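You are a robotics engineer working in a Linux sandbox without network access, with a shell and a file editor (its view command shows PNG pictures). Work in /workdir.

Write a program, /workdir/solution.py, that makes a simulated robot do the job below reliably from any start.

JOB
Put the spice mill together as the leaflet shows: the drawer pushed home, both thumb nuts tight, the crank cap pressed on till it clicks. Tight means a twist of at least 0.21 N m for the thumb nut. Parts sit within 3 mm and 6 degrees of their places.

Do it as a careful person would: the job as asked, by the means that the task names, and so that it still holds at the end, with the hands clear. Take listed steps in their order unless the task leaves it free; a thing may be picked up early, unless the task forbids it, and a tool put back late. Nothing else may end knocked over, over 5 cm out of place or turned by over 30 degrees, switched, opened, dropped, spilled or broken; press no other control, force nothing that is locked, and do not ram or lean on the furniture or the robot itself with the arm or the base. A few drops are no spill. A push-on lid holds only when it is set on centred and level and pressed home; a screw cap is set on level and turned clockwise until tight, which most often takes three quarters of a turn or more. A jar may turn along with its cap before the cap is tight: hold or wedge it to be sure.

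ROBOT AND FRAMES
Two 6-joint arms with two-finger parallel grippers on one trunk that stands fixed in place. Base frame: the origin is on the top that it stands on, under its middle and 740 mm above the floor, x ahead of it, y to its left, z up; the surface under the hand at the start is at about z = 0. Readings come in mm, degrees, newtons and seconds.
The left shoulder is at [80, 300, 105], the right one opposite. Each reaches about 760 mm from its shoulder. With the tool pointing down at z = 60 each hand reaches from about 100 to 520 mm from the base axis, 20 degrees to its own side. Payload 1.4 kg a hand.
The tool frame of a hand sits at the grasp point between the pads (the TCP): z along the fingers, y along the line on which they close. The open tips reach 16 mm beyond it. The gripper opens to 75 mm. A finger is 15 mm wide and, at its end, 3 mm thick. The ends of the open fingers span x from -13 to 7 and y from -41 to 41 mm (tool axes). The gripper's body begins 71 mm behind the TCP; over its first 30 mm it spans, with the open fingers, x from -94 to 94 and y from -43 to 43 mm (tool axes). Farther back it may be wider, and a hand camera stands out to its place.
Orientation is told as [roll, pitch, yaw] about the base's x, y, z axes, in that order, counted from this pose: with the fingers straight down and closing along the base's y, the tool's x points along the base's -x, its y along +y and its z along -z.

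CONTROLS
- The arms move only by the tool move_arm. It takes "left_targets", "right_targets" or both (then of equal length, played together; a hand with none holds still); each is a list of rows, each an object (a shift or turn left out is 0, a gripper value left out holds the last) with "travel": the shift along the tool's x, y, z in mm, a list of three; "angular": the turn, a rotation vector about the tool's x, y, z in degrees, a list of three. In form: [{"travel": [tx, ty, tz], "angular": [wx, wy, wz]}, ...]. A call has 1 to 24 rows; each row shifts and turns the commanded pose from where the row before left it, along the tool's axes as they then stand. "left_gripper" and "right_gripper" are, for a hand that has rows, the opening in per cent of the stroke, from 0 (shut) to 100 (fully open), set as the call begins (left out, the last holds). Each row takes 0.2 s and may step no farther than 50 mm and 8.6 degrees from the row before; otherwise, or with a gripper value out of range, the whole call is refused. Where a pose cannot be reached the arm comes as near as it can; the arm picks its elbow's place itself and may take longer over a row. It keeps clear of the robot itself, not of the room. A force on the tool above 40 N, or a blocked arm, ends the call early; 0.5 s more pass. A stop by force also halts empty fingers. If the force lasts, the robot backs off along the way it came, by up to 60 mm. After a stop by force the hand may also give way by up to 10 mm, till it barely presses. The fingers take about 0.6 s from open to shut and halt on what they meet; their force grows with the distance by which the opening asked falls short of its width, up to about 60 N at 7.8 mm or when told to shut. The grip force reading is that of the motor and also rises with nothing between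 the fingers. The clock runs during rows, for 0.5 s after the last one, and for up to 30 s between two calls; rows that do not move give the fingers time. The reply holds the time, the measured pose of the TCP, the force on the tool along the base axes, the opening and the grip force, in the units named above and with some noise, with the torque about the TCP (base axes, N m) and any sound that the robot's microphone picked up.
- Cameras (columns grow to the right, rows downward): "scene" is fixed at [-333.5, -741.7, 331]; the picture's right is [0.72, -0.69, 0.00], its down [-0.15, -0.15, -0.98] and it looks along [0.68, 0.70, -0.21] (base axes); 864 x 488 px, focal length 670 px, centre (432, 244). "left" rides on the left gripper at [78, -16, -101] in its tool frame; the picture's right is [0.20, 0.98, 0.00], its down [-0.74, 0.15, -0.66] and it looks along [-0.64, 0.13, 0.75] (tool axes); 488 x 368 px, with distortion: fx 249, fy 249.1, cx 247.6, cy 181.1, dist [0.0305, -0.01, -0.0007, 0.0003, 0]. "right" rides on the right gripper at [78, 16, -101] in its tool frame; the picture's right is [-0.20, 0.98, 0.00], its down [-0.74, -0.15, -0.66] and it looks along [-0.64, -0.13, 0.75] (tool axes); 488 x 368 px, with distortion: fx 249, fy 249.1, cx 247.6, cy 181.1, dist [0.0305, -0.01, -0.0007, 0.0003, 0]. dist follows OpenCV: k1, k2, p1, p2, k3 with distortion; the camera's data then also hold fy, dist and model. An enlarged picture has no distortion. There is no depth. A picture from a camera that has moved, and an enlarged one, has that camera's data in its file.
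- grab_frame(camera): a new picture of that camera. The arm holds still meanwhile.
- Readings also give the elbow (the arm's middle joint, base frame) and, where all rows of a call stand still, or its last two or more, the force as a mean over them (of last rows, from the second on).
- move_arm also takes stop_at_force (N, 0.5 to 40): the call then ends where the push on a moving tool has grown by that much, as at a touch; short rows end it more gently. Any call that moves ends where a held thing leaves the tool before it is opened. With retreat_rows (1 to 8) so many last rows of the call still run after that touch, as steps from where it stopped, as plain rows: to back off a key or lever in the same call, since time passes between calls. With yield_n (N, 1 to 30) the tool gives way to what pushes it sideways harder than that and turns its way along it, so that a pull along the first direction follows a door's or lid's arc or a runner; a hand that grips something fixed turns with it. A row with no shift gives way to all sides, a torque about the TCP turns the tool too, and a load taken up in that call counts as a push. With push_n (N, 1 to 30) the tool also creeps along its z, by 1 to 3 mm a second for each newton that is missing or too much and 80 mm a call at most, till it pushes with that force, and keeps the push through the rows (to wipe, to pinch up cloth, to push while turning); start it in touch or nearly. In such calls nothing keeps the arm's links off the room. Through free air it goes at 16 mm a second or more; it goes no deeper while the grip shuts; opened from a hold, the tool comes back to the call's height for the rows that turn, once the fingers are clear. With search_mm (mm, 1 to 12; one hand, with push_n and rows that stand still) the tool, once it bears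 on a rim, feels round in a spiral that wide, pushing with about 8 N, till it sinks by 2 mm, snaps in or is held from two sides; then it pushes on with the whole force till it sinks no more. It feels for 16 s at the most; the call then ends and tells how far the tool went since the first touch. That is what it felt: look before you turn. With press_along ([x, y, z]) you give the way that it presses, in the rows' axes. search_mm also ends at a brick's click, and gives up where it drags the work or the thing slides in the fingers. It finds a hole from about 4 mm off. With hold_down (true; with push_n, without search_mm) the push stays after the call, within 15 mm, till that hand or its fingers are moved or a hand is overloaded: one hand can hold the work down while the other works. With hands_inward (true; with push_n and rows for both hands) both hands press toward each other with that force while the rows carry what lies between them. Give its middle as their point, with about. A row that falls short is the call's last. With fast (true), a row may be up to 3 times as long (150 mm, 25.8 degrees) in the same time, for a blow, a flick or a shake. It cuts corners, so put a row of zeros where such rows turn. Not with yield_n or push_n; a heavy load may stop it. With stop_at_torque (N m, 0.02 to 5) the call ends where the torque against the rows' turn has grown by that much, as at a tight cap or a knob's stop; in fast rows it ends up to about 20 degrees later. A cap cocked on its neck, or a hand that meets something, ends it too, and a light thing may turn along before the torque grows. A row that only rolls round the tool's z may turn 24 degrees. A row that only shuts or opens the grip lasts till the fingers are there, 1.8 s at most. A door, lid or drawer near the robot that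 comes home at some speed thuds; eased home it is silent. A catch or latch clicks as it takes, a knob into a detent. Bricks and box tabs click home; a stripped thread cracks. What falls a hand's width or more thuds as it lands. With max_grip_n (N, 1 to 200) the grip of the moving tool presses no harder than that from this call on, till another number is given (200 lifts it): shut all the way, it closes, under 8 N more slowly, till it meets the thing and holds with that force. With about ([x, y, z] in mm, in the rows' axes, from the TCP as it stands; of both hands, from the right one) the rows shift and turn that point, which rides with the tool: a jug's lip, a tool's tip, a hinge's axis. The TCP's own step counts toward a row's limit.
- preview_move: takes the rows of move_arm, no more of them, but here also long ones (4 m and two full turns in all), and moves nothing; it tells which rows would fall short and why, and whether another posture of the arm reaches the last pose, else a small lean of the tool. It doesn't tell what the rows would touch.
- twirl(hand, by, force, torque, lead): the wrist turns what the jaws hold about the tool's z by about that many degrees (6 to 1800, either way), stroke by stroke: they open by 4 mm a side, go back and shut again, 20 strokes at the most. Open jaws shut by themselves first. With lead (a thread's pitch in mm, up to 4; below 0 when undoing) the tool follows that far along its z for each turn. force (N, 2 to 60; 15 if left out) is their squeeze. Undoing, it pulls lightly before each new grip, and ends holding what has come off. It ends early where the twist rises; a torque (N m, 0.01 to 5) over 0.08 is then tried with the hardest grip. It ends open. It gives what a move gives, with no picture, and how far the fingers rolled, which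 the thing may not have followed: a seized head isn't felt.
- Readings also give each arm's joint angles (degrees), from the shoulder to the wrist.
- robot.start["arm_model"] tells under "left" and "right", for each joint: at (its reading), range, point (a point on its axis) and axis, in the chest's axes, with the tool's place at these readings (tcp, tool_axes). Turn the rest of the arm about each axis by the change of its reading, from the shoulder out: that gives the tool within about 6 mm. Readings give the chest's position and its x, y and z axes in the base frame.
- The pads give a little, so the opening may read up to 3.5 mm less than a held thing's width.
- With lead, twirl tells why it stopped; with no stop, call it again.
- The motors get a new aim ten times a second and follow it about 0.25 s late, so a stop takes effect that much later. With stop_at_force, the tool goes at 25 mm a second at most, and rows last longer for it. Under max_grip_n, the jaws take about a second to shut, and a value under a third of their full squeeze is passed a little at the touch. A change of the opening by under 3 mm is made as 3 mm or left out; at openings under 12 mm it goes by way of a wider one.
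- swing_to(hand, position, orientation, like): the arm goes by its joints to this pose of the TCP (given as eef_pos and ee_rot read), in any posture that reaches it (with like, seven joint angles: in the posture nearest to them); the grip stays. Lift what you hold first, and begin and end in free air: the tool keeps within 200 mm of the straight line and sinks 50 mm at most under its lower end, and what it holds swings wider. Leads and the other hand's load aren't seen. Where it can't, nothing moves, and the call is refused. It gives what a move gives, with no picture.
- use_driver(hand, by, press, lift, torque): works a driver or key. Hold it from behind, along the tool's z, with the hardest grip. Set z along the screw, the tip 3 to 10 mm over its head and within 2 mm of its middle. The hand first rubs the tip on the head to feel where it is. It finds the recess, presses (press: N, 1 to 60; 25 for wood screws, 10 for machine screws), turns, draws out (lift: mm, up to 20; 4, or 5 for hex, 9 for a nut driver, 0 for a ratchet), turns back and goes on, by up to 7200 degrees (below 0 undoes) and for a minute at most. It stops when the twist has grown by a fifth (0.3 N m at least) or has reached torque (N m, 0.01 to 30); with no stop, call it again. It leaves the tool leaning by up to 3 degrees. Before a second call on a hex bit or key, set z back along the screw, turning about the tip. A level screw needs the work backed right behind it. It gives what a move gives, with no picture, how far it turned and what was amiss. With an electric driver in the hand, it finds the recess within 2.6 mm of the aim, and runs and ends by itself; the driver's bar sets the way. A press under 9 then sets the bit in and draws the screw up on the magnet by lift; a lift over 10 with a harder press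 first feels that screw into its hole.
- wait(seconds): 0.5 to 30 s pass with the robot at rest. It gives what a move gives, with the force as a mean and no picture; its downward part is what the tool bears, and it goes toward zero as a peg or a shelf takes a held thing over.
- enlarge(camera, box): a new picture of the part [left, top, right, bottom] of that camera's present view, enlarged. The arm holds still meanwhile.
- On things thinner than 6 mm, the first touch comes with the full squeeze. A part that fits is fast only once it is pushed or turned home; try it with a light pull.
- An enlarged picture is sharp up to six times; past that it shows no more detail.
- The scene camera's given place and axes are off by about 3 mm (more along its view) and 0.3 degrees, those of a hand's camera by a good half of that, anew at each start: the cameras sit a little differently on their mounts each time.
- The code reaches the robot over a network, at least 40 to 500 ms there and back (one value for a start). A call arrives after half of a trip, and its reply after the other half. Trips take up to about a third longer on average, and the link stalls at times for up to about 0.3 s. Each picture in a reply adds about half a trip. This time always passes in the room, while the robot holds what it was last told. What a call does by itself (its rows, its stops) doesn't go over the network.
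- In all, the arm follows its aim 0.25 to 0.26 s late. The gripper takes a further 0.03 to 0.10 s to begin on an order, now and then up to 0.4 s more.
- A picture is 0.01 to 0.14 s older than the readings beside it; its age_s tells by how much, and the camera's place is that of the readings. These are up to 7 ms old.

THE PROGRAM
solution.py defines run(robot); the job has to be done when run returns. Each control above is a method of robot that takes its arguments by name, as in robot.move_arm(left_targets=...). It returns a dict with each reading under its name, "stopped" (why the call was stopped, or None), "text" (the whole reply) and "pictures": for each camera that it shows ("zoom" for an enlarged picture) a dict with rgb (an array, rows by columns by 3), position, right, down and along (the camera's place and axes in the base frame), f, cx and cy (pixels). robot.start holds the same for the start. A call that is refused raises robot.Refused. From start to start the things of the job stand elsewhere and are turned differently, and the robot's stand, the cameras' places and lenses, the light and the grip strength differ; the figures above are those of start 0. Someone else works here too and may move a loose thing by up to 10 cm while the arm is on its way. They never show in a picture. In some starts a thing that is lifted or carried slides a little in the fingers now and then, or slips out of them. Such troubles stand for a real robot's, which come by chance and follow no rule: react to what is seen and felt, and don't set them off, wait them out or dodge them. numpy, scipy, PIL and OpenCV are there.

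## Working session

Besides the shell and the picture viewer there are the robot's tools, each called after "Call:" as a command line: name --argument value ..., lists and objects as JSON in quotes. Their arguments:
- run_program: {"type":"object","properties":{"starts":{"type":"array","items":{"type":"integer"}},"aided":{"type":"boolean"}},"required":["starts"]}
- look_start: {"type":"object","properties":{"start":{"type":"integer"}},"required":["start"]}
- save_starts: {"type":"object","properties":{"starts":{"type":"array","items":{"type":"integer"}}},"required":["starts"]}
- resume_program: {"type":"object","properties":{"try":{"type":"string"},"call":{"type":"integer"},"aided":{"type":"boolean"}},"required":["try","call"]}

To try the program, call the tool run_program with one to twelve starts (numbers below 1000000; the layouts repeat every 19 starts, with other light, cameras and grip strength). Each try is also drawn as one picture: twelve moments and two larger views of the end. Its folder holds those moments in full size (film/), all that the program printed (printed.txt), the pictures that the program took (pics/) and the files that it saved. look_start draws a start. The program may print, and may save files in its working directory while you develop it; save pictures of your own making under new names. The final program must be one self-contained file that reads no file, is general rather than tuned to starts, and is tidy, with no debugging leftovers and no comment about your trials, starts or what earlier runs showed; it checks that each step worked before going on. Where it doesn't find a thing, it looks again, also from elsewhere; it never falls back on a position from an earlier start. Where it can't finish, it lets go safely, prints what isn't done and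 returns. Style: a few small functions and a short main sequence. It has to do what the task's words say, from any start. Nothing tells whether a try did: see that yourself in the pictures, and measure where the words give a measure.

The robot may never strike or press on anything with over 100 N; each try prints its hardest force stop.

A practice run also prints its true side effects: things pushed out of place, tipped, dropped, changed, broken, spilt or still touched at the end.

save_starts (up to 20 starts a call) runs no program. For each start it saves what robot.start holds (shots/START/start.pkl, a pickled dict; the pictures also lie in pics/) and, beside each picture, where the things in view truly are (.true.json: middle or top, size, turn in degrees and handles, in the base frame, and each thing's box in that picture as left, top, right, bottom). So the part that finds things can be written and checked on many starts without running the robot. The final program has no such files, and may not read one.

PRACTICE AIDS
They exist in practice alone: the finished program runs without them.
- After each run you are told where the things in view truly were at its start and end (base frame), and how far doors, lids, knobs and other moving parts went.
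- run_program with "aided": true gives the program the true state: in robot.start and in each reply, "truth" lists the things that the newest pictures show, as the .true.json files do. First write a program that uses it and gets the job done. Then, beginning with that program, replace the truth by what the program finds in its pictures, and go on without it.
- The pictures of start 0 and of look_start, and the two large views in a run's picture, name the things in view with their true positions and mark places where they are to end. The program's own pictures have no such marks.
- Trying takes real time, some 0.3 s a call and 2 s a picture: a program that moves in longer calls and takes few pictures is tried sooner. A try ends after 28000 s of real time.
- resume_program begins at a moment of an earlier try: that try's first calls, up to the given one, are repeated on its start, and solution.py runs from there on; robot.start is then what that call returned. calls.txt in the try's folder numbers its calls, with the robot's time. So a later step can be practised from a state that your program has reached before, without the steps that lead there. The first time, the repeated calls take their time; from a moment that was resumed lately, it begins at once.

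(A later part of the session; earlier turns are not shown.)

View /tmp/a.png

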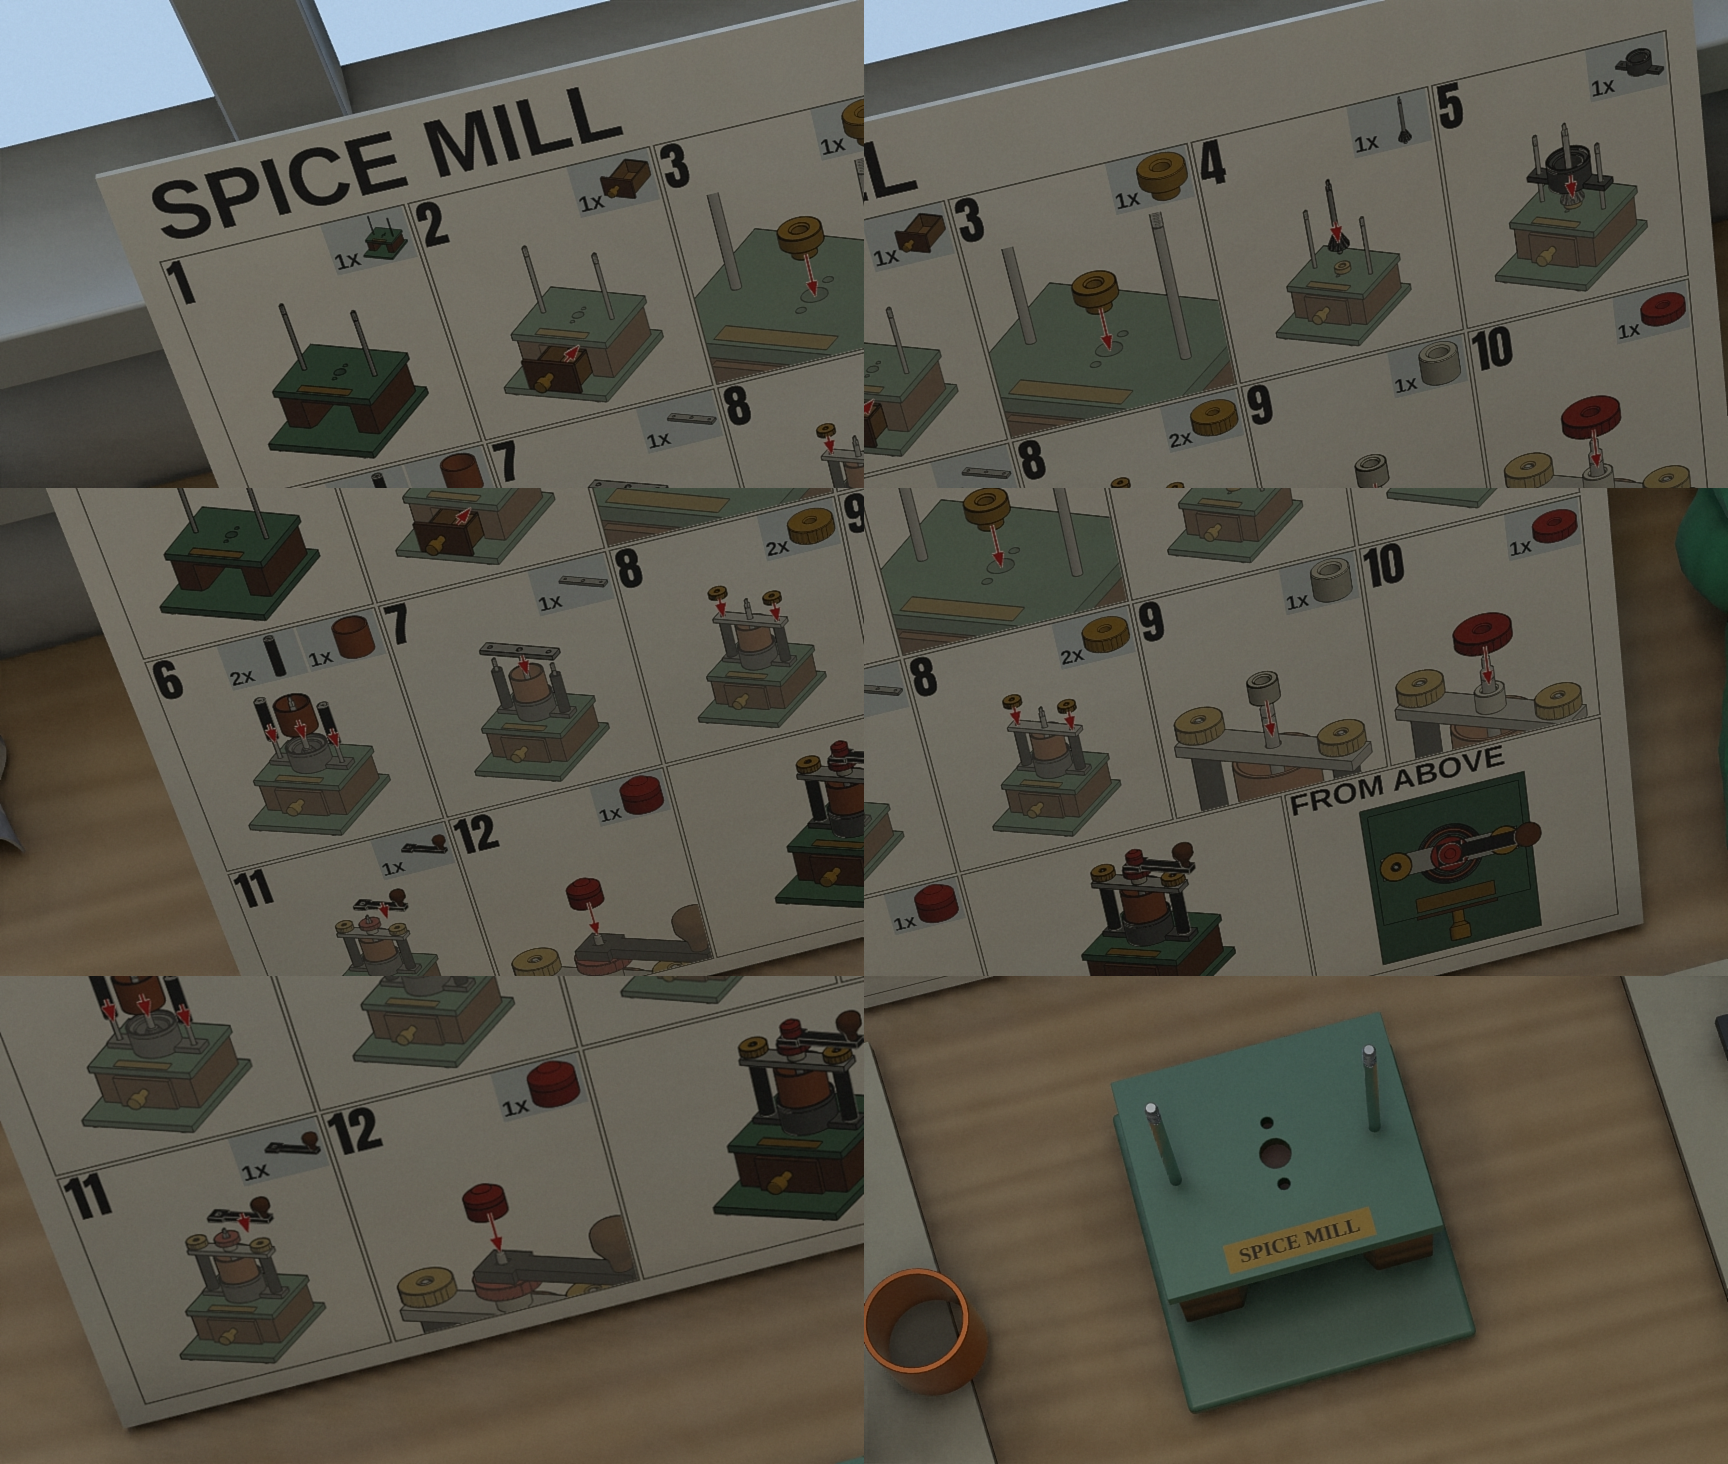

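```bash
mkdir -p /workdir/dev; cd /workdir; cat > dev/basic.py <<'E'
import numpy as np, time, os, pickle
from scipy.spatial.transform import Rotation as Rot
DOWN=np.diag([-1.,1,-1])
def pose(p,R):
    T=np.eye(4);T[:3,:3]=R;T[:3,3]=p;return T
def rpy(r): return Rot.from_euler('xyz',r,degrees=True).as_matrix()@DOWN
def read(r,h): return pose(r[h+'_eef_pos'],rpy(r[h+'_ee_rot']))
def tilt(az,t): return Rot.from_euler('ZY',[az,-t],degrees=True).as_matrix()@DOWN
def rows(A,B,mm=40,deg=8,n=None):
    rv=Rot.from_matrix(A[:3,:3].T@B[:3,:3]).as_rotvec()
    d=B[:3,3]-A[:3,3]
    n=n or max(1,int(np.ceil(max(np.linalg.norm(d)/mm,np.degrees(np.linalg.norm(rv))/deg))))
    out=[];R=A[:3,:3]
    for i in range(n):
        out.append({'travel':(R.T@d/n).tolist(),'angular':np.degrees(rv/n).tolist()})
        R=R@Rot.from_rotvec(rv/n).as_matrix()
    return out
def diff(A,B):
    return np.round(B[:3,3]-A[:3,3],2), np.round(Rot.from_matrix(B[:3,:3]@A[:3,:3].T).as_rotvec(degrees=True),2)
E
cat > solution.py <<'E'
import sys,os
print(os.getcwd(), os.listdir('.'), os.path.exists('/workdir/dev/basic.py'), os.cpu_count())
sys.path.insert(0,'/workdir/dev')
from basic import *
def run(robot):
    h='left'
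    t0=time.time()
    cmd=read(robot.start,h)
    def go(B,**k):
        nonlocal cmd
        r=robot.move_arm(left_targets=rows(cmd,B),**k); cmd=B
        print(round(time.time()-t0,1),r['clock'],*diff(B,read(r,h)),r[h+'_joint angles'],r[h+'_force'],r['stopped'],list(r['pictures']))
        return r
    r=go(cmd); print(r['text']); print(r.keys())
    r=go(cmd)
    P=np.array([280,250,170.])
    R=tilt(-40,20)
    r=go(pose(P,R)); print(r['text'])
    for i in range(3): go(cmd)
    for ax in range(3):
        for k in [1]*8+[-1]*8:
            P[ax]+=k; go(pose(P,R))
    r=robot.grab_frame(camera='left');print(time.time()-t0,r['text'])
    r=robot.preview_move(left_targets=rows(cmd,pose([371,110,200],tilt(-30,0)),n=4));print(r)
E
```

```text
(no output)
```

Call:
run_program --starts '[0]'

```text
start 0: the program ran to its end; ended at 50 s after 56 calls; force stops 0; side effects: none; picture: runs/003_start0/film.png
truly, at the start (base frame, mm): spice drawer middle [300.0, 372.0, 35.0], turned 169.0 degrees; brass bush middle [233.0, 240.0, 22.0], turned -90.0 degrees; burr shaft middle [426.0, 266.0, 78.0], turned -151.0 degrees; ring burr middle [422.0, 388.0, 31.0], turned -109.0 degrees; copper hopper middle [312.0, 236.0, 36.0], turned -38.0 degrees; black pillar middle [402.0, -310.0, 48.0], turned -89.0 degrees; black pillar middle [402.0, -370.0, 48.0], turned -89.0 degrees; bridge bar middle [201.0, -263.0, 24.0], turned -89.0 degrees; white spacer middle [362.0, -148.0, 9.0], turned -163.0 degrees; red grind ring middle [179.0, -377.0, 17.0], turned -174.0 degrees; mill crank middle [336.0, -251.0, 41.0], turned -89.0 degrees; thumb nut middle [314.0, -173.0, 19.0], turned 163.0 degrees; thumb nut middle [305.0, -379.0, 19.0], turned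 -165.0 degrees; red crank cap middle [377.0, -223.0, 21.0], turned -68.0 degrees; cream burr board middle [323.0, 310.0, 14.0], turned -90.0 degrees; cream parts board middle [301.0, -291.0, 13.0], turned -89.0 degrees
truly, at the end (base frame, mm): spice drawer middle [300.0, 372.0, 35.0], turned 169.0 degrees; brass bush middle [233.0, 240.0, 22.0], turned -90.0 degrees; burr shaft middle [426.0, 266.0, 78.0], turned -151.0 degrees; ring burr middle [422.0, 388.0, 31.0], turned -109.0 degrees; copper hopper middle [312.0, 236.0, 36.0], turned -38.0 degrees; black pillar middle [402.0, -310.0, 48.0], turned -89.0 degrees; black pillar middle [402.0, -370.0, 48.0], turned -89.0 degrees; bridge bar middle [201.0, -263.0, 24.0], turned -89.0 degrees; white spacer middle [362.0, -148.0, 9.0], turned -163.0 degrees; red grind ring middle [179.0, -377.0, 17.0], turned -174.0 degrees; mill crank middle [336.0, -251.0, 41.0], turned -89.0 degrees; thumb nut middle [314.0, -173.0, 19.0], turned 163.0 degrees; thumb nut middle [305.0, -379.0, 19.0], turned -165.0 degrees; red crank cap middle [377.0, -223.0, 21.0], turned -68.0 degrees; cream parts board middle [301.0, -291.0, 13.0], turned -89.0 degrees; cream burr board middle [323.0, 310.0, 14.0], turned -90.0 degrees
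108.0, 71.1, 80.2, -27.9] [0.6, 0.4, 0.1] None []
20.6 35.8 [ 0.7  0.2 -0.1] [-0.2  -0.09 -0.03] [10.7, -16.8, 0.0, 108.0, 71.1, 80.2, -27.8] [0.3, 0.2, 1.3] None []
21.1 36.7 [ 0.7 -0.3 -0.9] [-0.2  -0.09 -0.03] [10.7, -16.8, 0.0, 108.0, 71.1, 80.2, -27.7] [-0.2, 0.4, -0.5] None []
21.5 37.6 [ 0.5 -0.6 -1.8] [-0.27 -0.03 -0.07] [10.8, -16.8, 0.0, 108.0, 71.2, 80.2, -27.6] [0.2, -0.2, -0.6] None []
22.3 38.5 [ 0.3 -0.5 -2.5] [-0.21  0.04 -0.07] [10.8, -16.8, 0.0, 107.8, 71.3, 80.2, -27.7] [-0.2, 0.6, -1.4] None []
22.7 39.5 [ 0.1 -0.4 -2.8] [-0.21  0.04 -0.07] [10.8, -16.8, 0.0, 107.7, 71.5, 80.2, -27.7] [-0.5, 0.7, -0.9] None []
23.2 40.4 [-0.1 -0.1 -1.4] [-0.27 -0.03  0.03] [10.7, -16.8, 0.0, 107.2, 71.9, 80.2, -27.7] [0.2, -0.3, -0.9] None []
23.6 41.2 [-0.5 -0.5 -1.8] [-0.21  0.04 -0.07] [10.8, -16.8, 0.0, 107.0, 72.1, 80.2, -27.7] [1.0, 0.3, -1.3] None []
24.0 42.1 [-0.4 -0.5 -2.8] [-0.27 -0.03 -0.07] [10.8, -16.8, 0.0, 107.0, 72.1, 80.2, -27.7] [-0.6, 0.6, -1.2] None []
24.5 43.0 [-0.4 -0.5 -1.8] [-0.27 -0.03 -0.07] [10.8, -16.8, 0.0, 107.0, 72.1, 80.2, -27.7] [-0.2, 0.6, -0.1] None []
25.2 44.0 [-0.4 -0.5 -0.8] [-0.27 -0.03 -0.07] [10.8, -16.8, 0.0, 107.0, 72.1, 80.2, -27.7] [0.7, 0.5, 0.4] None []
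25.6 44.9 [-0.5 -0.5  0.2] [-0.27 -0.03 -0.07] [10.8, -16.8, 0.0, 107.0, 72.1, 80.2, -27.7] [-1.1, 0.1, 1.3] None []
26.1 45.8 [-0.6 -0.3  0.7] [-0.21  0.04  0.03] [10.8, -16.8, 0.0, 107.1, 72.1, 80.2, -27.7] [0.3, 0.4, -0.1] None []
26.5 46.8 [-0.2 -0.1  1.6] [-0.27 -0.03  0.03] [10.7, -16.8, 0.0, 107.1, 72.0, 80.2, -27.7] [0.0, 0.1, 0.4] None []
27.0 47.7 [-0.8 -0.2  1.4] [-0.14  0.12  0.03] [10.8, -16.8, 0.0, 107.4, 71.9, 80.2, -27.7] [0.3, -0.5, 1.7] None []
27.4 48.6 [-0.9 -0.2  2.4] [-0.14  0.12  0.03] [10.8, -16.8, 0.0, 107.4, 71.9, 80.2, -27.7] [0.5, 0.1, 1.2] None []
28.1 49.5 [-0.3 -0.6  1.7] [-0.21  0.04 -0.07] [10.8, -16.8, 0.0, 107.8, 71.4, 80.2, -27.6] [0.5, 0.8, 0.7] None []
28.79524302482605 taken
{'stopped': None, 'text': 'left hand would fall short: row 3, 4 (row 3: joint 4 at its end (1 is at the shoulder); short by 8.0 mm and 1.0 degrees; no clear posture reaches the last pose from here; it does with the tool turned by [-8.0, -13.0, 0.0] degrees about the base axes)', 'left hand would fall short': 'row 3, 4 (row 3: joint 4 at its end (1 is at the shoulder); short by 8.0 mm and 1.0 degrees; no clear posture reaches the last pose from here; it does with the tool turned by [-8.0, -13.0, 0.0] degrees about the base axes)', 'pictures': {}}
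```

```bash
cd /workdir; cut -c1-330 runs/003_start0/printed.txt | head -90; ls runs/003_start0/pics
```

```text
/workdir/runs/003_start0 ['.link', 'solution.py', 'printed.txt', 'pics'] True 2
0.5 0.8 [ 0.  -0.1  0. ] [0. 0. 0.] [0.6, 3.8, 0.0, 101.5, 74.8, 89.8, 0.6] [0.2, -1.5, 0.7] None []
clock: 0.8
left_eef_pos: [305.0, 296.5, 121.3]
left_ee_rot: [-0.2, 0.1, 0.1]
left_force: [0.2, -1.5, 0.7]
left_mean force: [-0.18, 0.24, 0.05]
left_ft_torque: [0.03, -0.02, 0.01]
left_finger_gap: 75.1
left_finger_force: 0.0
left_joint angles: [0.6, 3.8, 0.0, 101.5, 74.8, 89.8, 0.6]
left_elbow: [97.1, 300.0, 367.9]
right_eef_pos: [397.2, -295.7, 123.8]
right_ee_rot: [0.4, 0.9, -0.1]
right_force: [0.1, 0.3, 0.0]
right_mean force: [-0.05, -0.21, -0.14]
right_ft_torque: [-0.02, 0.01, 0.02]
right_finger_gap: 75.1
right_finger_force: 0.1
right_joint angles: [0.5, 25.5, 0.0, 73.7, 81.8, 89.6, 0.6]
right_elbow: [194.0, -299.0, 343.0]
left joints allow a turn about the tool's z of: [120.0, -120.0]
chest position: [-0.2, -0.1, 105.0]
chest axes: [[1.0, 0.0, 0.0], [0.0, 1.0, 0.0], [0.0, 0.0, 1.0]]
dict_keys(['stopped', 'text', 'clock', 'left_eef_pos', 'left_ee_rot', 'left_force', 'left_mean force', 'left_ft_torque', 'left_finger_gap', 'left_finger_force', 'left_joint angles', 'left_elbow', 'right_eef_pos', 'right_ee_rot', 'right_force', 'right_mean force', 'right_ft_torque', 'right_finger_gap', 'right_finger_force', 'righ
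1.1 1.7 [ 0.  -0.1  0. ] [0. 0. 0.] [0.6, 3.8, 0.0, 101.5, 74.8, 89.8, 0.6] [-0.7, 0.7, 0.8] None []
2.1 3.6 [0.  2.5 0.4] [0.11 0.43 0.83] [10.3, -16.6, 0.0, 107.9, 71.5, 80.5, -27.4] [1.1, 0.7, 1.9] None []
clock: 3.6
left_eef_pos: [280.0, 252.5, 170.4]
left_ee_rot: [-0.2, -19.6, -39.1]
left_force: [1.1, 0.7, 1.9]
left_ft_torque: [-0.01, 0.04, -0.01]
left_finger_gap: 75.1
left_finger_force: 0.1
left_joint angles: [10.3, -16.6, 0.0, 107.9, 71.5, 80.5, -27.4]
left_elbow: [5.1, 310.2, 357.9]
right_eef_pos: [397.2, -295.7, 123.8]
right_ee_rot: [0.4, 0.9, -0.1]
right_force: [-0.3, -0.2, -0.5]
right_ft_torque: [0.01, 0.02, -0.02]
right_finger_gap: 75.1
right_finger_force: 0.1
right_joint angles: [0.5, 25.5, 0.0, 73.7, 81.8, 89.6, 0.6]
right_elbow: [194.0, -299.0, 343.0]
left joints allow a turn about the tool's z of: [90.0, -160.0]
chest position: [-0.2, -0.1, 105.0]
chest axes: [[1.0, 0.0, 0.0], [0.0, 1.0, 0.0], [0.0, 0.0, 1.0]]
2.6 4.5 [-0.4  1.7 -0.1] [0.11 0.43 0.63] [10.5, -16.6, 0.0, 108.0, 71.4, 80.5, -27.4] [0.9, -0.1, 0.4] None []
3.0 5.4 [-0.4  1.7 -0.1] [0.11 0.43 0.63] [10.5, -16.6, 0.0, 108.0, 71.4, 80.5, -27.4] [1.3, -0.5, 0.7] None []
3.8 6.3 [-0.4  1.7 -0.1] [0.11 0.43 0.63] [10.5, -16.6, 0.0, 108.0, 71.4, 80.5, -27.4] [0.9, -0.4, 1.6] None []
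4.3 7.2 [-1.   1.6 -0.2] [0.05 0.35 0.63] [10.5, -16.6, 0.0, 108.0, 71.3, 80.5, -27.4] [0.0, -0.6, 0.3] None []
4.9 8.2 [-2.   1.6 -0.2] [0.05 0.35 0.63] [10.5, -16.6, 0.0, 108.0, 71.3, 80.5, -27.4] [-0.1, -0.7, 0.7] None []
5.5 9.1 [-2.4  1.7  0. ] [0.05 0.35 0.63] [10.5, -16.6, 0.0, 108.0, 71.2, 80.5, -27.4] [-0.1, 0.4, 0.8] None []
6.0 9.9 [-3.3  1.7 -0.1] [0.05 0.35 0.63] [10.5, -16.6, 0.0, 108.0, 71.2, 80.5, -27.4] [-1.0, 0.4, -0.5] None []
6.5 10.8 [-3.4  1.6 -1.4] [0.17 0.64 0.5 ] [10.5, -16.2, 0.0, 108.0, 71.1, 80.5, -27.5] [-1.3, 0.4, -0.8] None []
7.2 11.7 [-4.2  1.7 -1.7] [0.17 0.64 0.5 ] [10.4, -16.1, 0.0, 108.0, 71.1, 80.5, -27.6] [-0.9, 0.3, -1.2] None []
7.7 12.6 [-4.7  1.4 -2.2] [0.16 0.78 0.47] [10.5, -15.9, 0.0, 108.0, 71.0, 80.5, -27.5] [-0.8, 0.6, -1.0] None []
8.2 13.5 [-3.9  1.4 -1.5] [0.17 0.64 0.5 ] [10.4, -15.6, 0.0, 107.6, 71.0, 80.5, -27.6] [-0.7, 1.0, -1.0] None []
8.7 14.3 [-2.9  1.4 -1.5] [0.17 0.64 0.5 ] [10.4, -15.6, 0.0, 107.6, 71.0, 80.5, -27.6] [-0.7, 0.7, -0.9] None []
9.1 15.2 [-2.   1.1 -1.3] [0.17 0.64 0.4 ] [10.5, -15.6, 0.0, 107.6, 71.0, 80.5, -27.6] [-1.5, 0.0, -0.2] None []
9.6 16.2 [-1.1  0.9 -1.2] [0.17 0.64 0.4 ] [10.5, -15.7, 0.0, 107.6, 71.1, 80.5, -27.6] [0.3, -0.1, 0.7] None []
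10.3 17.1 [-0.1  0.9 -1.1] [0.1  0.56 0.4 ] [10.5, -15.7, 0.0, 107.6, 71.1, 80.5, -27.6] [0.8, 0.0, -0.1] None []
10.8 17.9 [0.2 0.7 0.1] [0.12 0.29 0.37] [10.6, -16.0, 0.0, 107.6, 71.1, 80.5, -27.6] [-0.2, 0.4, 0.6] None []
11.3 18.9 [1.  0.5 0.4] [0.06 0.21 0.27] [10.7, -16.1, 0.0, 107.6, 71.1, 80.5, -27.6] [0.9, 0.4, 0.6] None []
11.7 19.8 [1.9 0.5 1. ] [0.06 0.08 0.3 ] [10.7, -16.3, 0.0, 107.6, 71.1, 80.5, -27.6] [1.1, 1.0, 0.6] None []
12.2 20.6 [2.1 0.4 1.9] [ 0.01 -0.14  0.23] [10.7, -16.6, 0.0, 107.7, 71.1, 80.5, -27.6] [0.7, 0.0, 0.8] None []
12.7 21.5 [ 1.9 -0.3  1.7] [ 0.01 -0.14  0.23] [10.6, -16.7, 0.0, 107.7, 71.1, 80.5, -27.6] [1.2, 0.4, 1.9] None []
13.4 22.5 [2.  0.  1.6] [ 0.08 -0.2   0.37] [10.3, -16.7, 0.0, 107.7, 71.1, 80.4, -27.8] [-0.4, -0.6, 0.8] None []
14.0 23.4 [ 2.1 -0.8  1.5] [ 0.08 -0.2   0.27] [10.3, -16.7, 0.0, 107.8, 71.1, 80.5, -27.9] [1.0, -0.3, 0.4] None []
14.4 24.3 [ 2.2 -0.8  1.5] [ 0.15 -0.26  0.3 ] [10.1, -16.7, 0.0, 107.8, 71.1, 80.4, -28.2] [-0.1, -1.6, 0.2] None []
14.9 25.2 [ 2.4 -0.5  1.4] [ 0.22 -0.32  0.24] [9.8, -16.8, 0.0, 107.9, 71.1, 80.4, -28.5] [1.2, -0.7, 1.0] None []
15.3 26.0 [ 2.5 -0.5  1.3] [ 0.22 -0.32  0.24] [9.5, -16.8, 0.0, 107.9, 71.1, 80.3, -28.8] [0.7, -1.2, -0.3] None []
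15.7 26.9 [ 2.7 -0.6  1.2] [ 0.16 -0.39  0.34] [9.2, -16.8, 0.0, 107.9, 71.1, 80.2, -29.0] [0.4, -0.8, 0.9] None []
16.4 27.8 [ 3.1 -0.2  1.2] [ 0.16 -0.39  0.34] [8.8, -16.8, 0.0, 107.9, 71.2, 80.1, -29.4] [1.0, -0.3, 1.3] None []
16.9 28.7 [2.9 0.5 1.2] [ 0.16 -0.39  0.24] [8.9, -16.8, 0.0, 107.9, 71.2, 80.1, -29.3] [1.0, 0.2, 0.4] None []
17.3 29.6 [2.8 1.  1.1] [ 0.16 -0.39  0.14] [9.1, -16.8, 0.0, 107.9, 71.1, 80.1, -29.3] [1.7, 1.2, -0.2] None []
17.7 30.5 [2.7 1.8 1.1] [ 0.16 -0.39  0.14] [9.2, -16.8, 0.0, 107.9, 71.1, 80.1, -29.2] [0.0, -0.4, 0.3] None []
18.2 31.4 [2.3 1.6 1. ] [ 0.09 -0.33  0.1 ] [9.4, -16.8, 0.0, 108.0, 71.1, 80.1, -29.0] [0.1, 0.8, 0.5] None []
18.6 32.3 [1.7 0.7 1.2] [ 0.02 -0.27  0.07] [9.8, -16.8, 0.0, 108.0, 71.1, 80.2, -28.6] [0.2, 0.9, 0.5] None []
19.3 33.2 [1.5 0.2 1.2] [-0.06 -0.21 -0.07] [10.2, -16.8, 0.0, 108.0, 71.1, 80.2, -28.3] [0.3, -0.2, 1.7] None []
19.7 34.1 [1.1 0.4 0.9] [-0.13 -0.15 -0.1 ] [10.4, -16.8, 0.0, 108.0, 71.1, 80.2, -28.1] [-0.8, 0.1, 0.3] None []
20.2 35.0 [0.8 0.5 0.9] [-0.2  -0.09 -0.03] [10.6, -16.9, 0.0, 108.0, 71.1, 80.2, -27.9] [0.6, 0.4, 0.1] None []
20.6 35.8 [ 0.7  0.2 -0.1] [-0.2  -0.09 -0.03] [10.7, -16.8, 0.0, 108.0, 71.1, 80.2, -27.8] [0.3, 0.2, 1.3] None []
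21.1 36.7 [ 0.7 -0.3 -0.9] [-0.2  -0.09 -0.03] [10.7, -16.8, 0.0, 108.0, 71.1, 80.2, -27.7] [-0.2, 0.4, -0.5] None []
21.5 37.6 [ 0.5 -0.6 -1.8] [-0.27 -0.03 -0.07] [10.8, -16.8, 0.0, 108.0, 71.2, 80.2, -27.6] [0.2, -0.2, -0.6] None []
22.3 38.5 [ 0.3 -0.5 -2.5] [-0.21  0.04 -0.07] [10.8, -16.8, 0.0, 107.8, 71.3, 80.2, -27.7] [-0.2, 0.6, -1.4] None []
22.7 39.5 [ 0.1 -0.4 -2.8] [-0.21  0.04 -0.07] [10.8, -16.8, 0.0, 107.7, 71.5, 80.2, -27.7] [-0.5, 0.7, -0.9] None []
23.2 40.4 [-0.1 -0.1 -1.4] [-0.27 -0.03  0.03] [10.7, -16.8, 0.0, 107.2, 71.9, 80.2, -27.7] [0.2, -0.3, -0.9] None []
23.6 41.2 [-0.5 -0.5 -1.8] [-0.21  0.04 -0.07] [10.8, -16.8, 0.0, 107.0, 72.1, 80.2, -27.7] [1.0, 0.3, -1.3] None []
24.0 42.1 [-0.4 -0.5 -2.8] [-0.27 -0.03 -0.07] [10.8, -16.8, 0.0, 107.0, 72.1, 80.2, -27.7] [-0.6, 0.6, -1.2] None []
000_left.json
000_left.png
000_right.json
000_right.png
000_scene.json
000_scene.png
064_left.json
064_left.png
```

```bash
cd /workdir; cat >> dev/basic.py <<'E'

SIDE={'left':1,'right':-1}
LIM=np.array([[-148,148],[-88,118],[2,175],[-88,88],[2,178],[-118,118]],float)
def rx(a): c,s=np.cos(a),np.sin(a); return np.array([[1,0,0],[0,c,-s],[0,s,c]])
def ry(a): c,s=np.cos(a),np.sin(a); return np.array([[c,0,s],[0,1,0],[-s,0,c]])
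def rz(a): c,s=np.cos(a),np.sin(a); return np.array([[c,-s,0],[s,c,0],[0,0,1]])
L1,L2,BEND,L3,L4,OFF=264.,np.hypot(245,60),np.arctan2(60,245),74.0,166.1,44.0
def joints(r,h):
    q=np.array(r[h+'_joint angles'],float)[[0,1,3,4,5,6]]
    s=SIDE[h]
    return np.array([-s*q[0],q[1],q[2],q[3],s*(q[4]-90),-s*q[5]*-1])
def fk(q,h):
    a=np.radians(q)
    R1=rz(a[0]); p=np.array([60,300.*SIDE[h],105])+R1@[20,0,0]
    p=p+R1@ry(a[1])@[0,0,L1]+R1@ry(a[1]+a[2]-BEND)@[0,0,L2]
    R=R1@ry(a[1]+a[2]+a[3]); p=p+R@[0,0,L3]
    R=R@rx(-a[4])@rz(-a[5]); return pose(p+R@[OFF,0,L4],R)
def ik(T,h):
    R=T[:3,:3]; w=T[:3,3]-R@[OFF,0,L4]-[60,300.*SIDE[h],105]
    a0=np.arctan2(w[1],w[0]); M=rz(-a0)@R
    pitch=np.arctan2(M[0,2],M[2,2])%(2*np.pi); a4=np.arcsin(M[1,2]); a5=-np.arctan2(M[1,0],M[1,1])
    u=np.hypot(w[0],w[1])-20-L3*np.sin(pitch); v=w[2]-L3*np.cos(pitch)
    c=(u*u+v*v-L1*L1-L2*L2)/(2*L1*L2)
    if abs(c)>1: return None
    e=np.arccos(c); a1=np.arctan2(u,v)-np.arctan2(L2*np.sin(e),L1+L2*c)
    return np.degrees([a0,a1,e+BEND,pitch-a1-e-BEND,a4,a5])
LIM=np.array([[-148,148],[-88,118],[16,175],[-88,88],[-88,88],[-118,118]],float)
def margin(q): return -99 if q is None else min((q-LIM[:,0]).min(),(LIM[:,1]-q).min())
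def camT(h):
    s=SIDE[h]
    al=np.array([-78,16*s,101.]);al=np.array([-.64,.13*s,.75]);al/=np.linalg.norm(al)
    ri=np.array([.2*s,.98,0]);ri-=al*(ri@al);ri/=np.linalg.norm(ri)
    return pose([78,-16*s,-101],np.c_[ri,np.cross(al,ri),al])
def picT(p): 
    U,_,V=np.linalg.svd(np.c_[p['right'],p['down'],p['along']]); return pose(p['position'],U@V)
E
cat > /tmp/t.py <<'E'
import sys; sys.path.insert(0,'/workdir/dev')
from basic import *
np.set_printoptions(precision=4,suppress=True,linewidth=160)
C={'left':[],'right':[]}
for s in range(19):
    st=pickle.load(open(f'shots/{s}/start.pkl','rb'))
    for h in SIDE:
        T=read(st,h);q=joints(st,h)
        if s<6: print(s,h,T[:3,3],st[h+'_ee_rot'],q,ik(T,h).round(2))
        p=st['pictures'][h]
        C[h].append(np.linalg.inv(T)@picT(p))
    print(s,[(st['pictures'][c]['rgb'].shape,st['pictures'][c]['f'],st['pictures'][c]['cx'],st['pictures'][c]['cy']) for c in ('left','scene')],st['pictures']['left'].get('dist'),st['pictures']['left'].get('model'),C['left'][-1][:3,3].round(1),C['left'][-1][:3,2].round(3))
for h in C: print(np.mean(C[h],0),np.std(C[h],0))
E
python3 /tmp/t.py
```

```text
0 left [305.  296.6 121.3] [-0.2, 0.1, 0.1] [ -0.5   3.8 101.5  74.8  -0.2   0.6] [ -0.54   3.75 101.62  74.72  -0.2    0.64]
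0 right [ 397.2 -295.9  123.8] [0.4, 1.0, -0.1] [ 0.5 25.5 73.7 81.8  0.4 -0.6] [ 0.43 25.57 73.66 81.77  0.41 -0.53]
0 [((368, 488, 3), 249.0, 247.6, 181.1), ((488, 864, 3), 670.4, 432.0, 244.0)] [ 0.0305 -0.01   -0.0007  0.0003  0.    ] radial [  77.3  -16.1 -101.7] [-0.643  0.134  0.754]
1 left [396.  295.8 121.3] [-0.3, 0.6, 0.1] [-0.5 24.8 75.3 80.5 -0.3  0.6] [-0.49 24.82 75.24 80.54 -0.31  0.59]
1 right [ 396.7 -295.7  124.1] [0.4, 0.9, -0.1] [ 0.5 25.4 73.7 81.8  0.4 -0.6] [ 0.46 25.35 73.89 81.66  0.41 -0.56]
1 [((368, 488, 3), 249.0, 247.6, 181.1), ((488, 864, 3), 670.4, 432.0, 244.0)] [ 0.0305 -0.01   -0.0007  0.0003  0.    ] radial [  77.7  -16.3 -101.2] [-0.643  0.133  0.755]
2 left [396.3 295.6 121.1] [-0.4, 0.4, 0.1] [-0.4 24.7 75.3 80.3 -0.4  0.6] [-0.47 24.68 75.44 80.27 -0.4   0.57]
2 right [ 397.4 -295.4  124.3] [0.5, 0.9, 0.0] [ 0.5 25.5 73.6 81.8  0.5 -0.5] [ 0.47 25.53 73.59 81.78  0.51 -0.47]
2 [((368, 488, 3), 249.0, 247.6, 181.1), ((488, 864, 3), 670.4, 432.0, 244.0)] [ 0.0305 -0.01   -0.0007  0.0003  0.    ] radial [  77.   -16.1 -101.5] [-0.643  0.134  0.754]
3 left [394.7 296.  125.4] [-0.3, 0.6, 0.1] [-0.5 24.6 74.7 81.4 -0.3  0.6] [-0.46 24.57 74.66 81.37 -0.31  0.56]
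3 right [ 225.6 -507.   124. ] [-0.3, 0.4, -0.1] [-44.4   4.9  99.7  75.4  -0.5  44.3] [-44.37   4.94  99.78  75.36  -0.49  44.28]
3 [((368, 488, 3), 249.0, 247.6, 181.1), ((488, 864, 3), 587.9, 432.0, 244.0)] [ 0.0305 -0.01   -0.0007  0.0003  0.    ] radial [  78.1  -16.1 -101.3] [-0.644  0.133  0.754]
4 left [397.1 295.  120.9] [-0.5, 0.3, -0.1] [-0.6 24.8 75.3 80.3 -0.5  0.5] [-0.54 24.78 75.33 80.19 -0.5   0.44]
4 right [ 397.1 -295.5  124.4] [0.4, 0.9, -0.1] [ 0.5 25.4 73.7 81.8  0.4 -0.6] [ 0.49 25.45 73.67 81.77  0.41 -0.59]
4 [((368, 488, 3), 249.0, 247.6, 181.1), ((488, 864, 3), 670.4, 432.0, 244.0)] [ 0.0305 -0.01   -0.0007  0.0003  0.    ] radial [  78.1  -16.3 -101.6] [-0.643  0.136  0.754]
5 left [398.3 295.3 121.4] [-0.5, 0.2, 0.0] [-0.5 24.9 75.  80.3 -0.5  0.5] [-0.49 24.98 74.91 80.31 -0.5   0.49]
5 right [ 396.6 -296.1  124.2] [0.3, 0.9, 0.0] [ 0.4 25.3 73.8 81.8  0.4 -0.5] [ 0.45 25.32 73.9  81.67  0.31 -0.45]
5 [((368, 488, 3), 249.0, 247.6, 181.1), ((488, 864, 3), 670.4, 432.0, 244.0)] [ 0.0305 -0.01   -0.0007  0.0003  0.    ] radial [  77.9  -15.8 -101.2] [-0.643  0.132  0.754]
6 [((368, 488, 3), 249.0, 247.6, 181.1), ((488, 864, 3), 670.4, 432.0, 244.0)] [ 0.0305 -0.01   -0.0007  0.0003  0.    ] radial [  77.1  -15.8 -101.3] [-0.643  0.134  0.754]
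7 [((368, 488, 3), 249.0, 247.6, 181.1), ((488, 864, 3), 670.4, 432.0, 244.0)] [ 0.0305 -0.01   -0.0007  0.0003  0.    ] radial [  78.1  -15.8 -101.5] [-0.644  0.132  0.753]
8 [((368, 488, 3), 249.0, 247.6, 181.1), ((488, 864, 3), 670.4, 432.0, 244.0)] [ 0.0305 -0.01   -0.0007  0.0003  0.    ] radial [  77.8  -16.4 -101.6] [-0.643  0.132  0.754]
9 [((368, 488, 3), 249.0, 247.6, 181.1), ((488, 864, 3), 670.4, 432.0, 244.0)] [ 0.0305 -0.01   -0.0007  0.0003  0.    ] radial [  78.   -15.9 -101.5] [-0.644  0.135  0.753]
10 [((368, 488, 3), 249.0, 247.6, 181.1), ((488, 864, 3), 670.4, 432.0, 244.0)] [ 0.0305 -0.01   -0.0007  0.0003  0.    ] radial [  77.5  -15.5 -101.3] [-0.642  0.132  0.755]
11 [((368, 488, 3), 249.0, 247.6, 181.1), ((488, 864, 3), 609.8, 432.0, 244.0)] [ 0.0305 -0.01   -0.0007  0.0003  0.    ] radial [  78.   -16.5 -101.4] [-0.644  0.133  0.753]
12 [((368, 488, 3), 249.0, 247.6, 181.1), ((488, 864, 3), 670.4, 432.0, 244.0)] [ 0.0305 -0.01   -0.0007  0.0003  0.    ] radial [  77.3  -15.6 -101.6] [-0.643  0.135  0.753]
13 [((368, 488, 3), 249.0, 247.6, 181.1), ((488, 864, 3), 670.4, 432.0, 244.0)] [ 0.0305 -0.01   -0.0007  0.0003  0.    ] radial [  77.1  -16.4 -101.4] [-0.643  0.133  0.754]
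14 [((368, 488, 3), 249.0, 247.6, 181.1), ((488, 864, 3), 670.4, 432.0, 244.0)] [ 0.0305 -0.01   -0.0007  0.0003  0.    ] radial [  77.8  -16.4 -101.2] [-0.642  0.135  0.755]
15 [((368, 488, 3), 249.0, 247.6, 181.1), ((488, 864, 3), 670.4, 432.0, 244.0)] [ 0.0305 -0.01   -0.0007  0.0003  0.    ] radial [  77.5  -16.7 -101.5] [-0.642  0.134  0.755]
16 [((368, 488, 3), 249.0, 247.6, 181.1), ((488, 864, 3), 670.4, 432.0, 244.0)] [ 0.0305 -0.01   -0.0007  0.0003  0.    ] radial [  77.7  -16.5 -101.4] [-0.643  0.133  0.754]
17 [((368, 488, 3), 249.0, 247.6, 181.1), ((488, 864, 3), 670.4, 432.0, 244.0)] [ 0.0305 -0.01   -0.0007  0.0003  0.    ] radial [  78.3  -16.1 -101.7] [-0.643  0.133  0.754]
18 [((368, 488, 3), 249.0, 247.6, 181.1), ((488, 864, 3), 670.4, 432.0, 244.0)] [ 0.0305 -0.01   -0.0007  0.0003  0.    ] radial [  77.3  -15.8 -101.3] [-0.643  0.132  0.755]
[[   0.2036   -0.7382   -0.6431   77.669 ]
 [   0.9791    0.1537    0.1335  -16.1066]
 [   0.0003   -0.6568    0.7541 -101.4225]
 [   0.        0.        0.        1.    ]] [[0.0009 0.0005 0.0006 0.3743]
 [0.0002 0.001  0.0011 0.3225]
 [0.0011 0.0007 0.0006 0.1491]
 [0.     0.     0.     0.    ]]
[[  -0.2025   -0.7382   -0.6434   77.7038]
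 [   0.9793   -0.1527   -0.133    16.1524]
 [  -0.0001   -0.657     0.7539 -101.2816]
 [   0.        0.        0.        1.    ]] [[0.0009 0.0009 0.001  0.3948]
 [0.0002 0.001  0.0011 0.3553]
 [0.0012 0.001  0.0008 0.1466]
 [0.     0.     0.     0.    ]]
```

```bash
cd /workdir; cat >> dev/basic.py <<'E'

def camT(h):
    s=SIDE[h]
    R=np.array([[.2030*s,-.7382,-.6432],[.9792,.1532*s,.1333*s],[0,-.6569,.7540]])
    U,_,V=np.linalg.svd(R)
    return pose([77.7,-16.1*s,-101.35],U@V)
def inv(T): return np.linalg.inv(T)
class Arm:
    def __init__(s,robot,h):
        s.robot,s.h=robot,h; s.last=robot.start; s.cmd=read(robot.start,h); s.log=[]
    def play(s,Ts,**k):
        out=[];A=s.cmd
        for B in Ts: out+=rows(A,B,mm=48,deg=8.4); A=B
        s.cmd=A
        for i in range(0,len(out),24):
            s.last=s.robot.move_arm(**{s.h+'_targets':out[i:i+24]},**k)
            if s.last['stopped']: print('STOP',s.last['stopped']); break
        s.log.append((A,{a:b for a,b in s.last.items() if a!='pictures'}))
        return s.last
    def goq(s,q,**k):
        q0=ik(s.cmd,s.h); q=np.array(q,float)
        n=1
        while True:
            Ts=[fk(q0+(q-q0)*(i+1)/n,s.h) for i in range(n)]
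            if all(len(rows(a,b,mm=40,deg=8))==1 for a,b in zip([s.cmd]+Ts,Ts)): break
            n+=1
        return s.play(Ts,**k)
    def go(s,T,**k): return s.goq(ik(T,s.h),**k)
    def zoom(s,P,k=3,px=None):
        C=inv(read(s.last,s.h)@camT(s.h))@np.r_[P,1]
        u,v=(247.6+249*C[0]/C[2],181.1+249*C[1]/C[2]) if px is None else px
        w,hh=244/k,184/k
        u=np.clip(u,w,488-w);v=np.clip(v,hh,368-hh)
        return s.robot.enlarge(camera=s.h,box=[int(u-w),int(v-hh),int(u+w),int(v+hh)])
def lookpose(h,P,R,dist,row=0.):
    C=camT(h); d=np.array([0,row,1.]); d*=dist/np.linalg.norm(d)
    return pose(np.array(P)-R@(C[:3,3]+C[:3,:3]@d),R)
E
cat > solution.py <<'E'
import sys
sys.path.insert(0,'/workdir/dev')
from basic import *
def run(robot):
    rng=np.random.default_rng(int(abs(robot.start['pictures']['scene']['position']).sum()))
    M=np.array([385,-40,90.])
    data=[]
    for h in SIDE:
        a=Arm(robot,h); s=SIDE[h]
        home=fk([0,-10,100,60,0,0],h); a.go(home)
        n=0
        while n<45:
            R=tilt(-s*45+rng.uniform(-100,100),rng.uniform(0,55))@rz(np.radians(rng.uniform(-25,25)))
            T=lookpose(h,M,R,rng.uniform(220,380),rng.uniform(-.45,-.2))
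            q=ik(T,h)
            if margin(q)<3: continue
            q0=ik(a.cmd,h); ok=True
            for t in np.linspace(0,1,15):
                X=fk(q0+(q-q0)*t,h)
                for p in ([0,40,16],[0,-40,16],[95,0,-100],[-94,40,-71],[-94,-40,-71]):
                    w=(X@np.r_[p,1])[:3]
                    if w[2]<(205 if np.hypot(*(w-M)[:2])<110 else 175 if w[1]>110 else 115 if w[1]<-170 or w[0]>290 else 50) or w[0]>490: ok=False
            if not ok: continue
            r=a.goq(q); r=a.play([a.cmd])
            g=robot.grab_frame(camera=h)
            z=a.zoom(M,2)
            data.append(dict(h=h,cmd=a.cmd,r={k:v for k,v in r.items() if k!='pictures'},pics=[g['pictures'][h],z['pictures']['zoom']]))
            n+=1
        a.go(home)
        pickle.dump(a.log,open(f'log_{h}.pkl','wb'))
    pickle.dump(data,open('data.pkl','wb'))
E
```

```text
(no output)
```

Call:
run_program --starts '[3,14]'

```text
start 3: the program ran to its end; ended at 350 s after 364 calls; force stops 0; side effects: none; picture: runs/004_start3/film.png
truly, at the start (base frame, mm): spice drawer middle [311.0, 249.0, 35.0], turned -173.0 degrees; brass bush middle [244.0, 164.0, 21.0], turned 32.0 degrees; burr shaft middle [504.0, 207.0, 78.0], turned 145.0 degrees; ring burr middle [454.0, 339.0, 31.0], turned 116.0 degrees; copper hopper middle [358.0, 142.0, 36.0], turned 109.0 degrees; black pillar middle [465.0, -374.0, 48.0], turned -90.0 degrees; black pillar middle [465.0, -434.0, 48.0], turned -90.0 degrees; bridge bar middle [265.0, -325.0, 24.0], turned -90.0 degrees; white spacer middle [365.0, -446.0, 19.0], turned 159.0 degrees; red grind ring middle [216.0, -303.0, 15.0], turned -52.0 degrees; mill crank middle [400.0, -314.0, 41.0], turned -90.0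 degrees; thumb nut middle [479.0, -247.0, 19.0], turned 161.0 degrees; thumb nut middle [447.0, -298.0, 19.0], turned -18.0 degrees; red crank cap middle [308.0, -456.0, 21.0], turned 112.0 degrees; cream burr board middle [368.0, 251.0, 14.0], turned -87.0 degrees; cream parts board middle [365.0, -355.0, 13.0], turned -90.0 degrees
truly, at the end (base frame, mm): spice drawer middle [311.0, 249.0, 35.0], turned -173.0 degrees; brass bush middle [244.0, 164.0, 21.0], turned 32.0 degrees; burr shaft middle [504.0, 207.0, 78.0], turned 145.0 degrees; ring burr middle [454.0, 339.0, 31.0], turned 116.0 degrees; copper hopper middle [358.0, 142.0, 36.0], turned 109.0 degrees; black pillar middle [465.0, -374.0, 48.0], turned -90.0 degrees; black pillar middle [465.0, -434.0, 48.0], turned -90.0 degrees; bridge bar middle [265.0, -325.0, 24.0], turned -90.0 degrees; white spacer middle [365.0, -446.0, 19.0], turned 159.0 degrees; red grind ring middle [216.0, -303.0, 15.0], turned -52.0 degrees; mill crank middle [400.0, -314.0, 41.0], turned -90.0 degrees; thumb nut middle [479.0, -247.0, 19.0], turned 161.0 degrees; thumb nut middle [447.0, -298.0, 19.0], turned -18.0 degrees; red crank cap middle [308.0, -456.0, 21.0], turned 112.0 degrees; cream parts board middle [365.0, -355.0, 13.0], turned -90.0 degrees; cream burr board middle [368.0, 251.0, 14.0], turned -87.0 degrees

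start 14: the program ran to its end; ended at 242 s after 364 calls; force stops 0; side effects: none; picture: runs/004_start14/film.png
truly, at the start (base frame, mm): spice drawer middle [293.0, 292.0, 35.0], turned -112.0 degrees; burr shaft middle [426.0, 198.0, 78.0], turned -76.0 degrees; ring burr middle [454.0, 366.0, 31.0], turned -85.0 degrees; copper hopper middle [347.0, 142.0, 32.0], turned -116.0 degrees; black pillar middle [468.0, -364.0, 48.0], turned -92.0 degrees; black pillar middle [466.0, -424.0, 48.0], turned -92.0 degrees; bridge bar middle [270.0, -306.0, 24.0], turned -92.0 degrees; white spacer middle [365.0, -386.0, 19.0], turned 132.0 degrees; red grind ring middle [168.0, -406.0, 5.0], turned 165.0 degrees; mill crank middle [405.0, -302.0, 41.0], turned -92.0 degrees; thumb nut middle [436.0, -225.0, 19.0], turned -60.0 degrees; thumb nut middle [481.0, -327.0, 19.0], turned 107.0 degrees; red crank cap middle [490.0, -257.0, 21.0], turned 100.0 degrees; cream burr board middle [377.0, 276.0, 14.0], turned -90.0 degrees; cream parts board middle [369.0, -340.0, 13.0], turned -92.0 degrees; mill body middle [371.0, -40.0, 87.0], turned -90.0 degrees
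truly, at the end (base frame, mm): spice drawer middle [293.0, 292.0, 35.0], turned -112.0 degrees; brass bush middle [200.0, 162.0, 9.0], turned 55.0 degrees; burr shaft middle [426.0, 198.0, 78.0], turned -76.0 degrees; ring burr middle [454.0, 366.0, 31.0], turned -85.0 degrees; copper hopper middle [347.0, 142.0, 32.0], turned -116.0 degrees; black pillar middle [468.0, -364.0, 48.0], turned -92.0 degrees; black pillar middle [466.0, -424.0, 48.0], turned -92.0 degrees; bridge bar middle [270.0, -306.0, 24.0], turned -92.0 degrees; white spacer middle [365.0, -386.0, 19.0], turned 132.0 degrees; red grind ring middle [168.0, -406.0, 5.0], turned 165.0 degrees; mill crank middle [405.0, -302.0, 41.0], turned -92.0 degrees; thumb nut middle [436.0, -225.0, 19.0], turned -60.0 degrees; thumb nut middle [481.0, -327.0, 19.0], turned 107.0 degrees; red crank cap middle [490.0, -257.0, 21.0], turned 100.0 degrees; cream parts board middle [369.0, -340.0, 13.0], turned -92.0 degrees; cream burr board middle [377.0, 276.0, 14.0], turned -90.0 degrees
```

```bash
cd /workdir; ls -l --time-style=full-iso runs/004_*/solution.py runs/004_*/data.pkl; df -h /workdir | tail -1
cat > dev/view.py <<'E'
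import numpy as np, cv2
def sheet(ims,cols,fn='/tmp/a.png',scale=1.,gain=True):
    h=max(i.shape[0] for i in ims); w=max(i.shape[1] for i in ims)
    W=np.zeros((h*((len(ims)+cols-1)//cols),w*cols,3),np.uint8)
    for k,i in enumerate(ims):
        W[(k//cols)*h:(k//cols)*h+i.shape[0],(k%cols)*w:(k%cols)*w+i.shape[1]]=i
        cv2.putText(W,str(k),((k%cols)*w+3,(k//cols)*h+14),0,.5,(255,255,0),1)
    if scale!=1: W=cv2.resize(W,None,fx=scale,fy=scale,interpolation=cv2.INTER_AREA if scale<1 else cv2.INTER_CUBIC)
    cv2.imwrite(fn,W[...,::-1])
def bright(i,t=200):
    return np.clip(i*(t/max(30,np.percentile(i.max(2),97))),0,255).astype(np.uint8)
E
python3 -c "
import sys; sys.path.insert(0,'dev')
from view import *
import pickle
d=pickle.load(open('runs/004_start3/data.pkl','rb'))
sheet([d[i]['pics'][k] ['rgb'] for i in (0,1,2,50,51,52) for k in (0,1)],4,scale=.85)
print({k:v for k,v in d[0]['pics'][1].items() if k!='rgb'})
"
```

```text
-rw-r--r-- 1 agent agent 97766851 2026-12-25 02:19:31.347245119 +0000 runs/004_start14/data.pkl
-rw-r--r-- 1 agent agent     1385 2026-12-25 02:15:24.657924996 +0000 runs/004_start14/solution.py
-rw-r--r-- 1 agent agent 97766621 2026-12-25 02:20:21.499242866 +0000 runs/004_start3/data.pkl
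-rw-r--r-- 1 agent agent     1385 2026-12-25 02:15:24.246567391 +0000 runs/004_start3/solution.py
/dev/vda        252G  1.7G   80G   3% /
{'position': array([118.3,  71.1, 230.8]), 'right': array([ 0.2758,  0.9364, -0.2168]), 'down': array([0.155 , 0.1792, 0.9716]), 'along': array([ 0.9486, -0.3016, -0.0957]), 'f': 501.5, 'cx': 245.2, 'cy': 362.9, 'age_s': 0.027}
```

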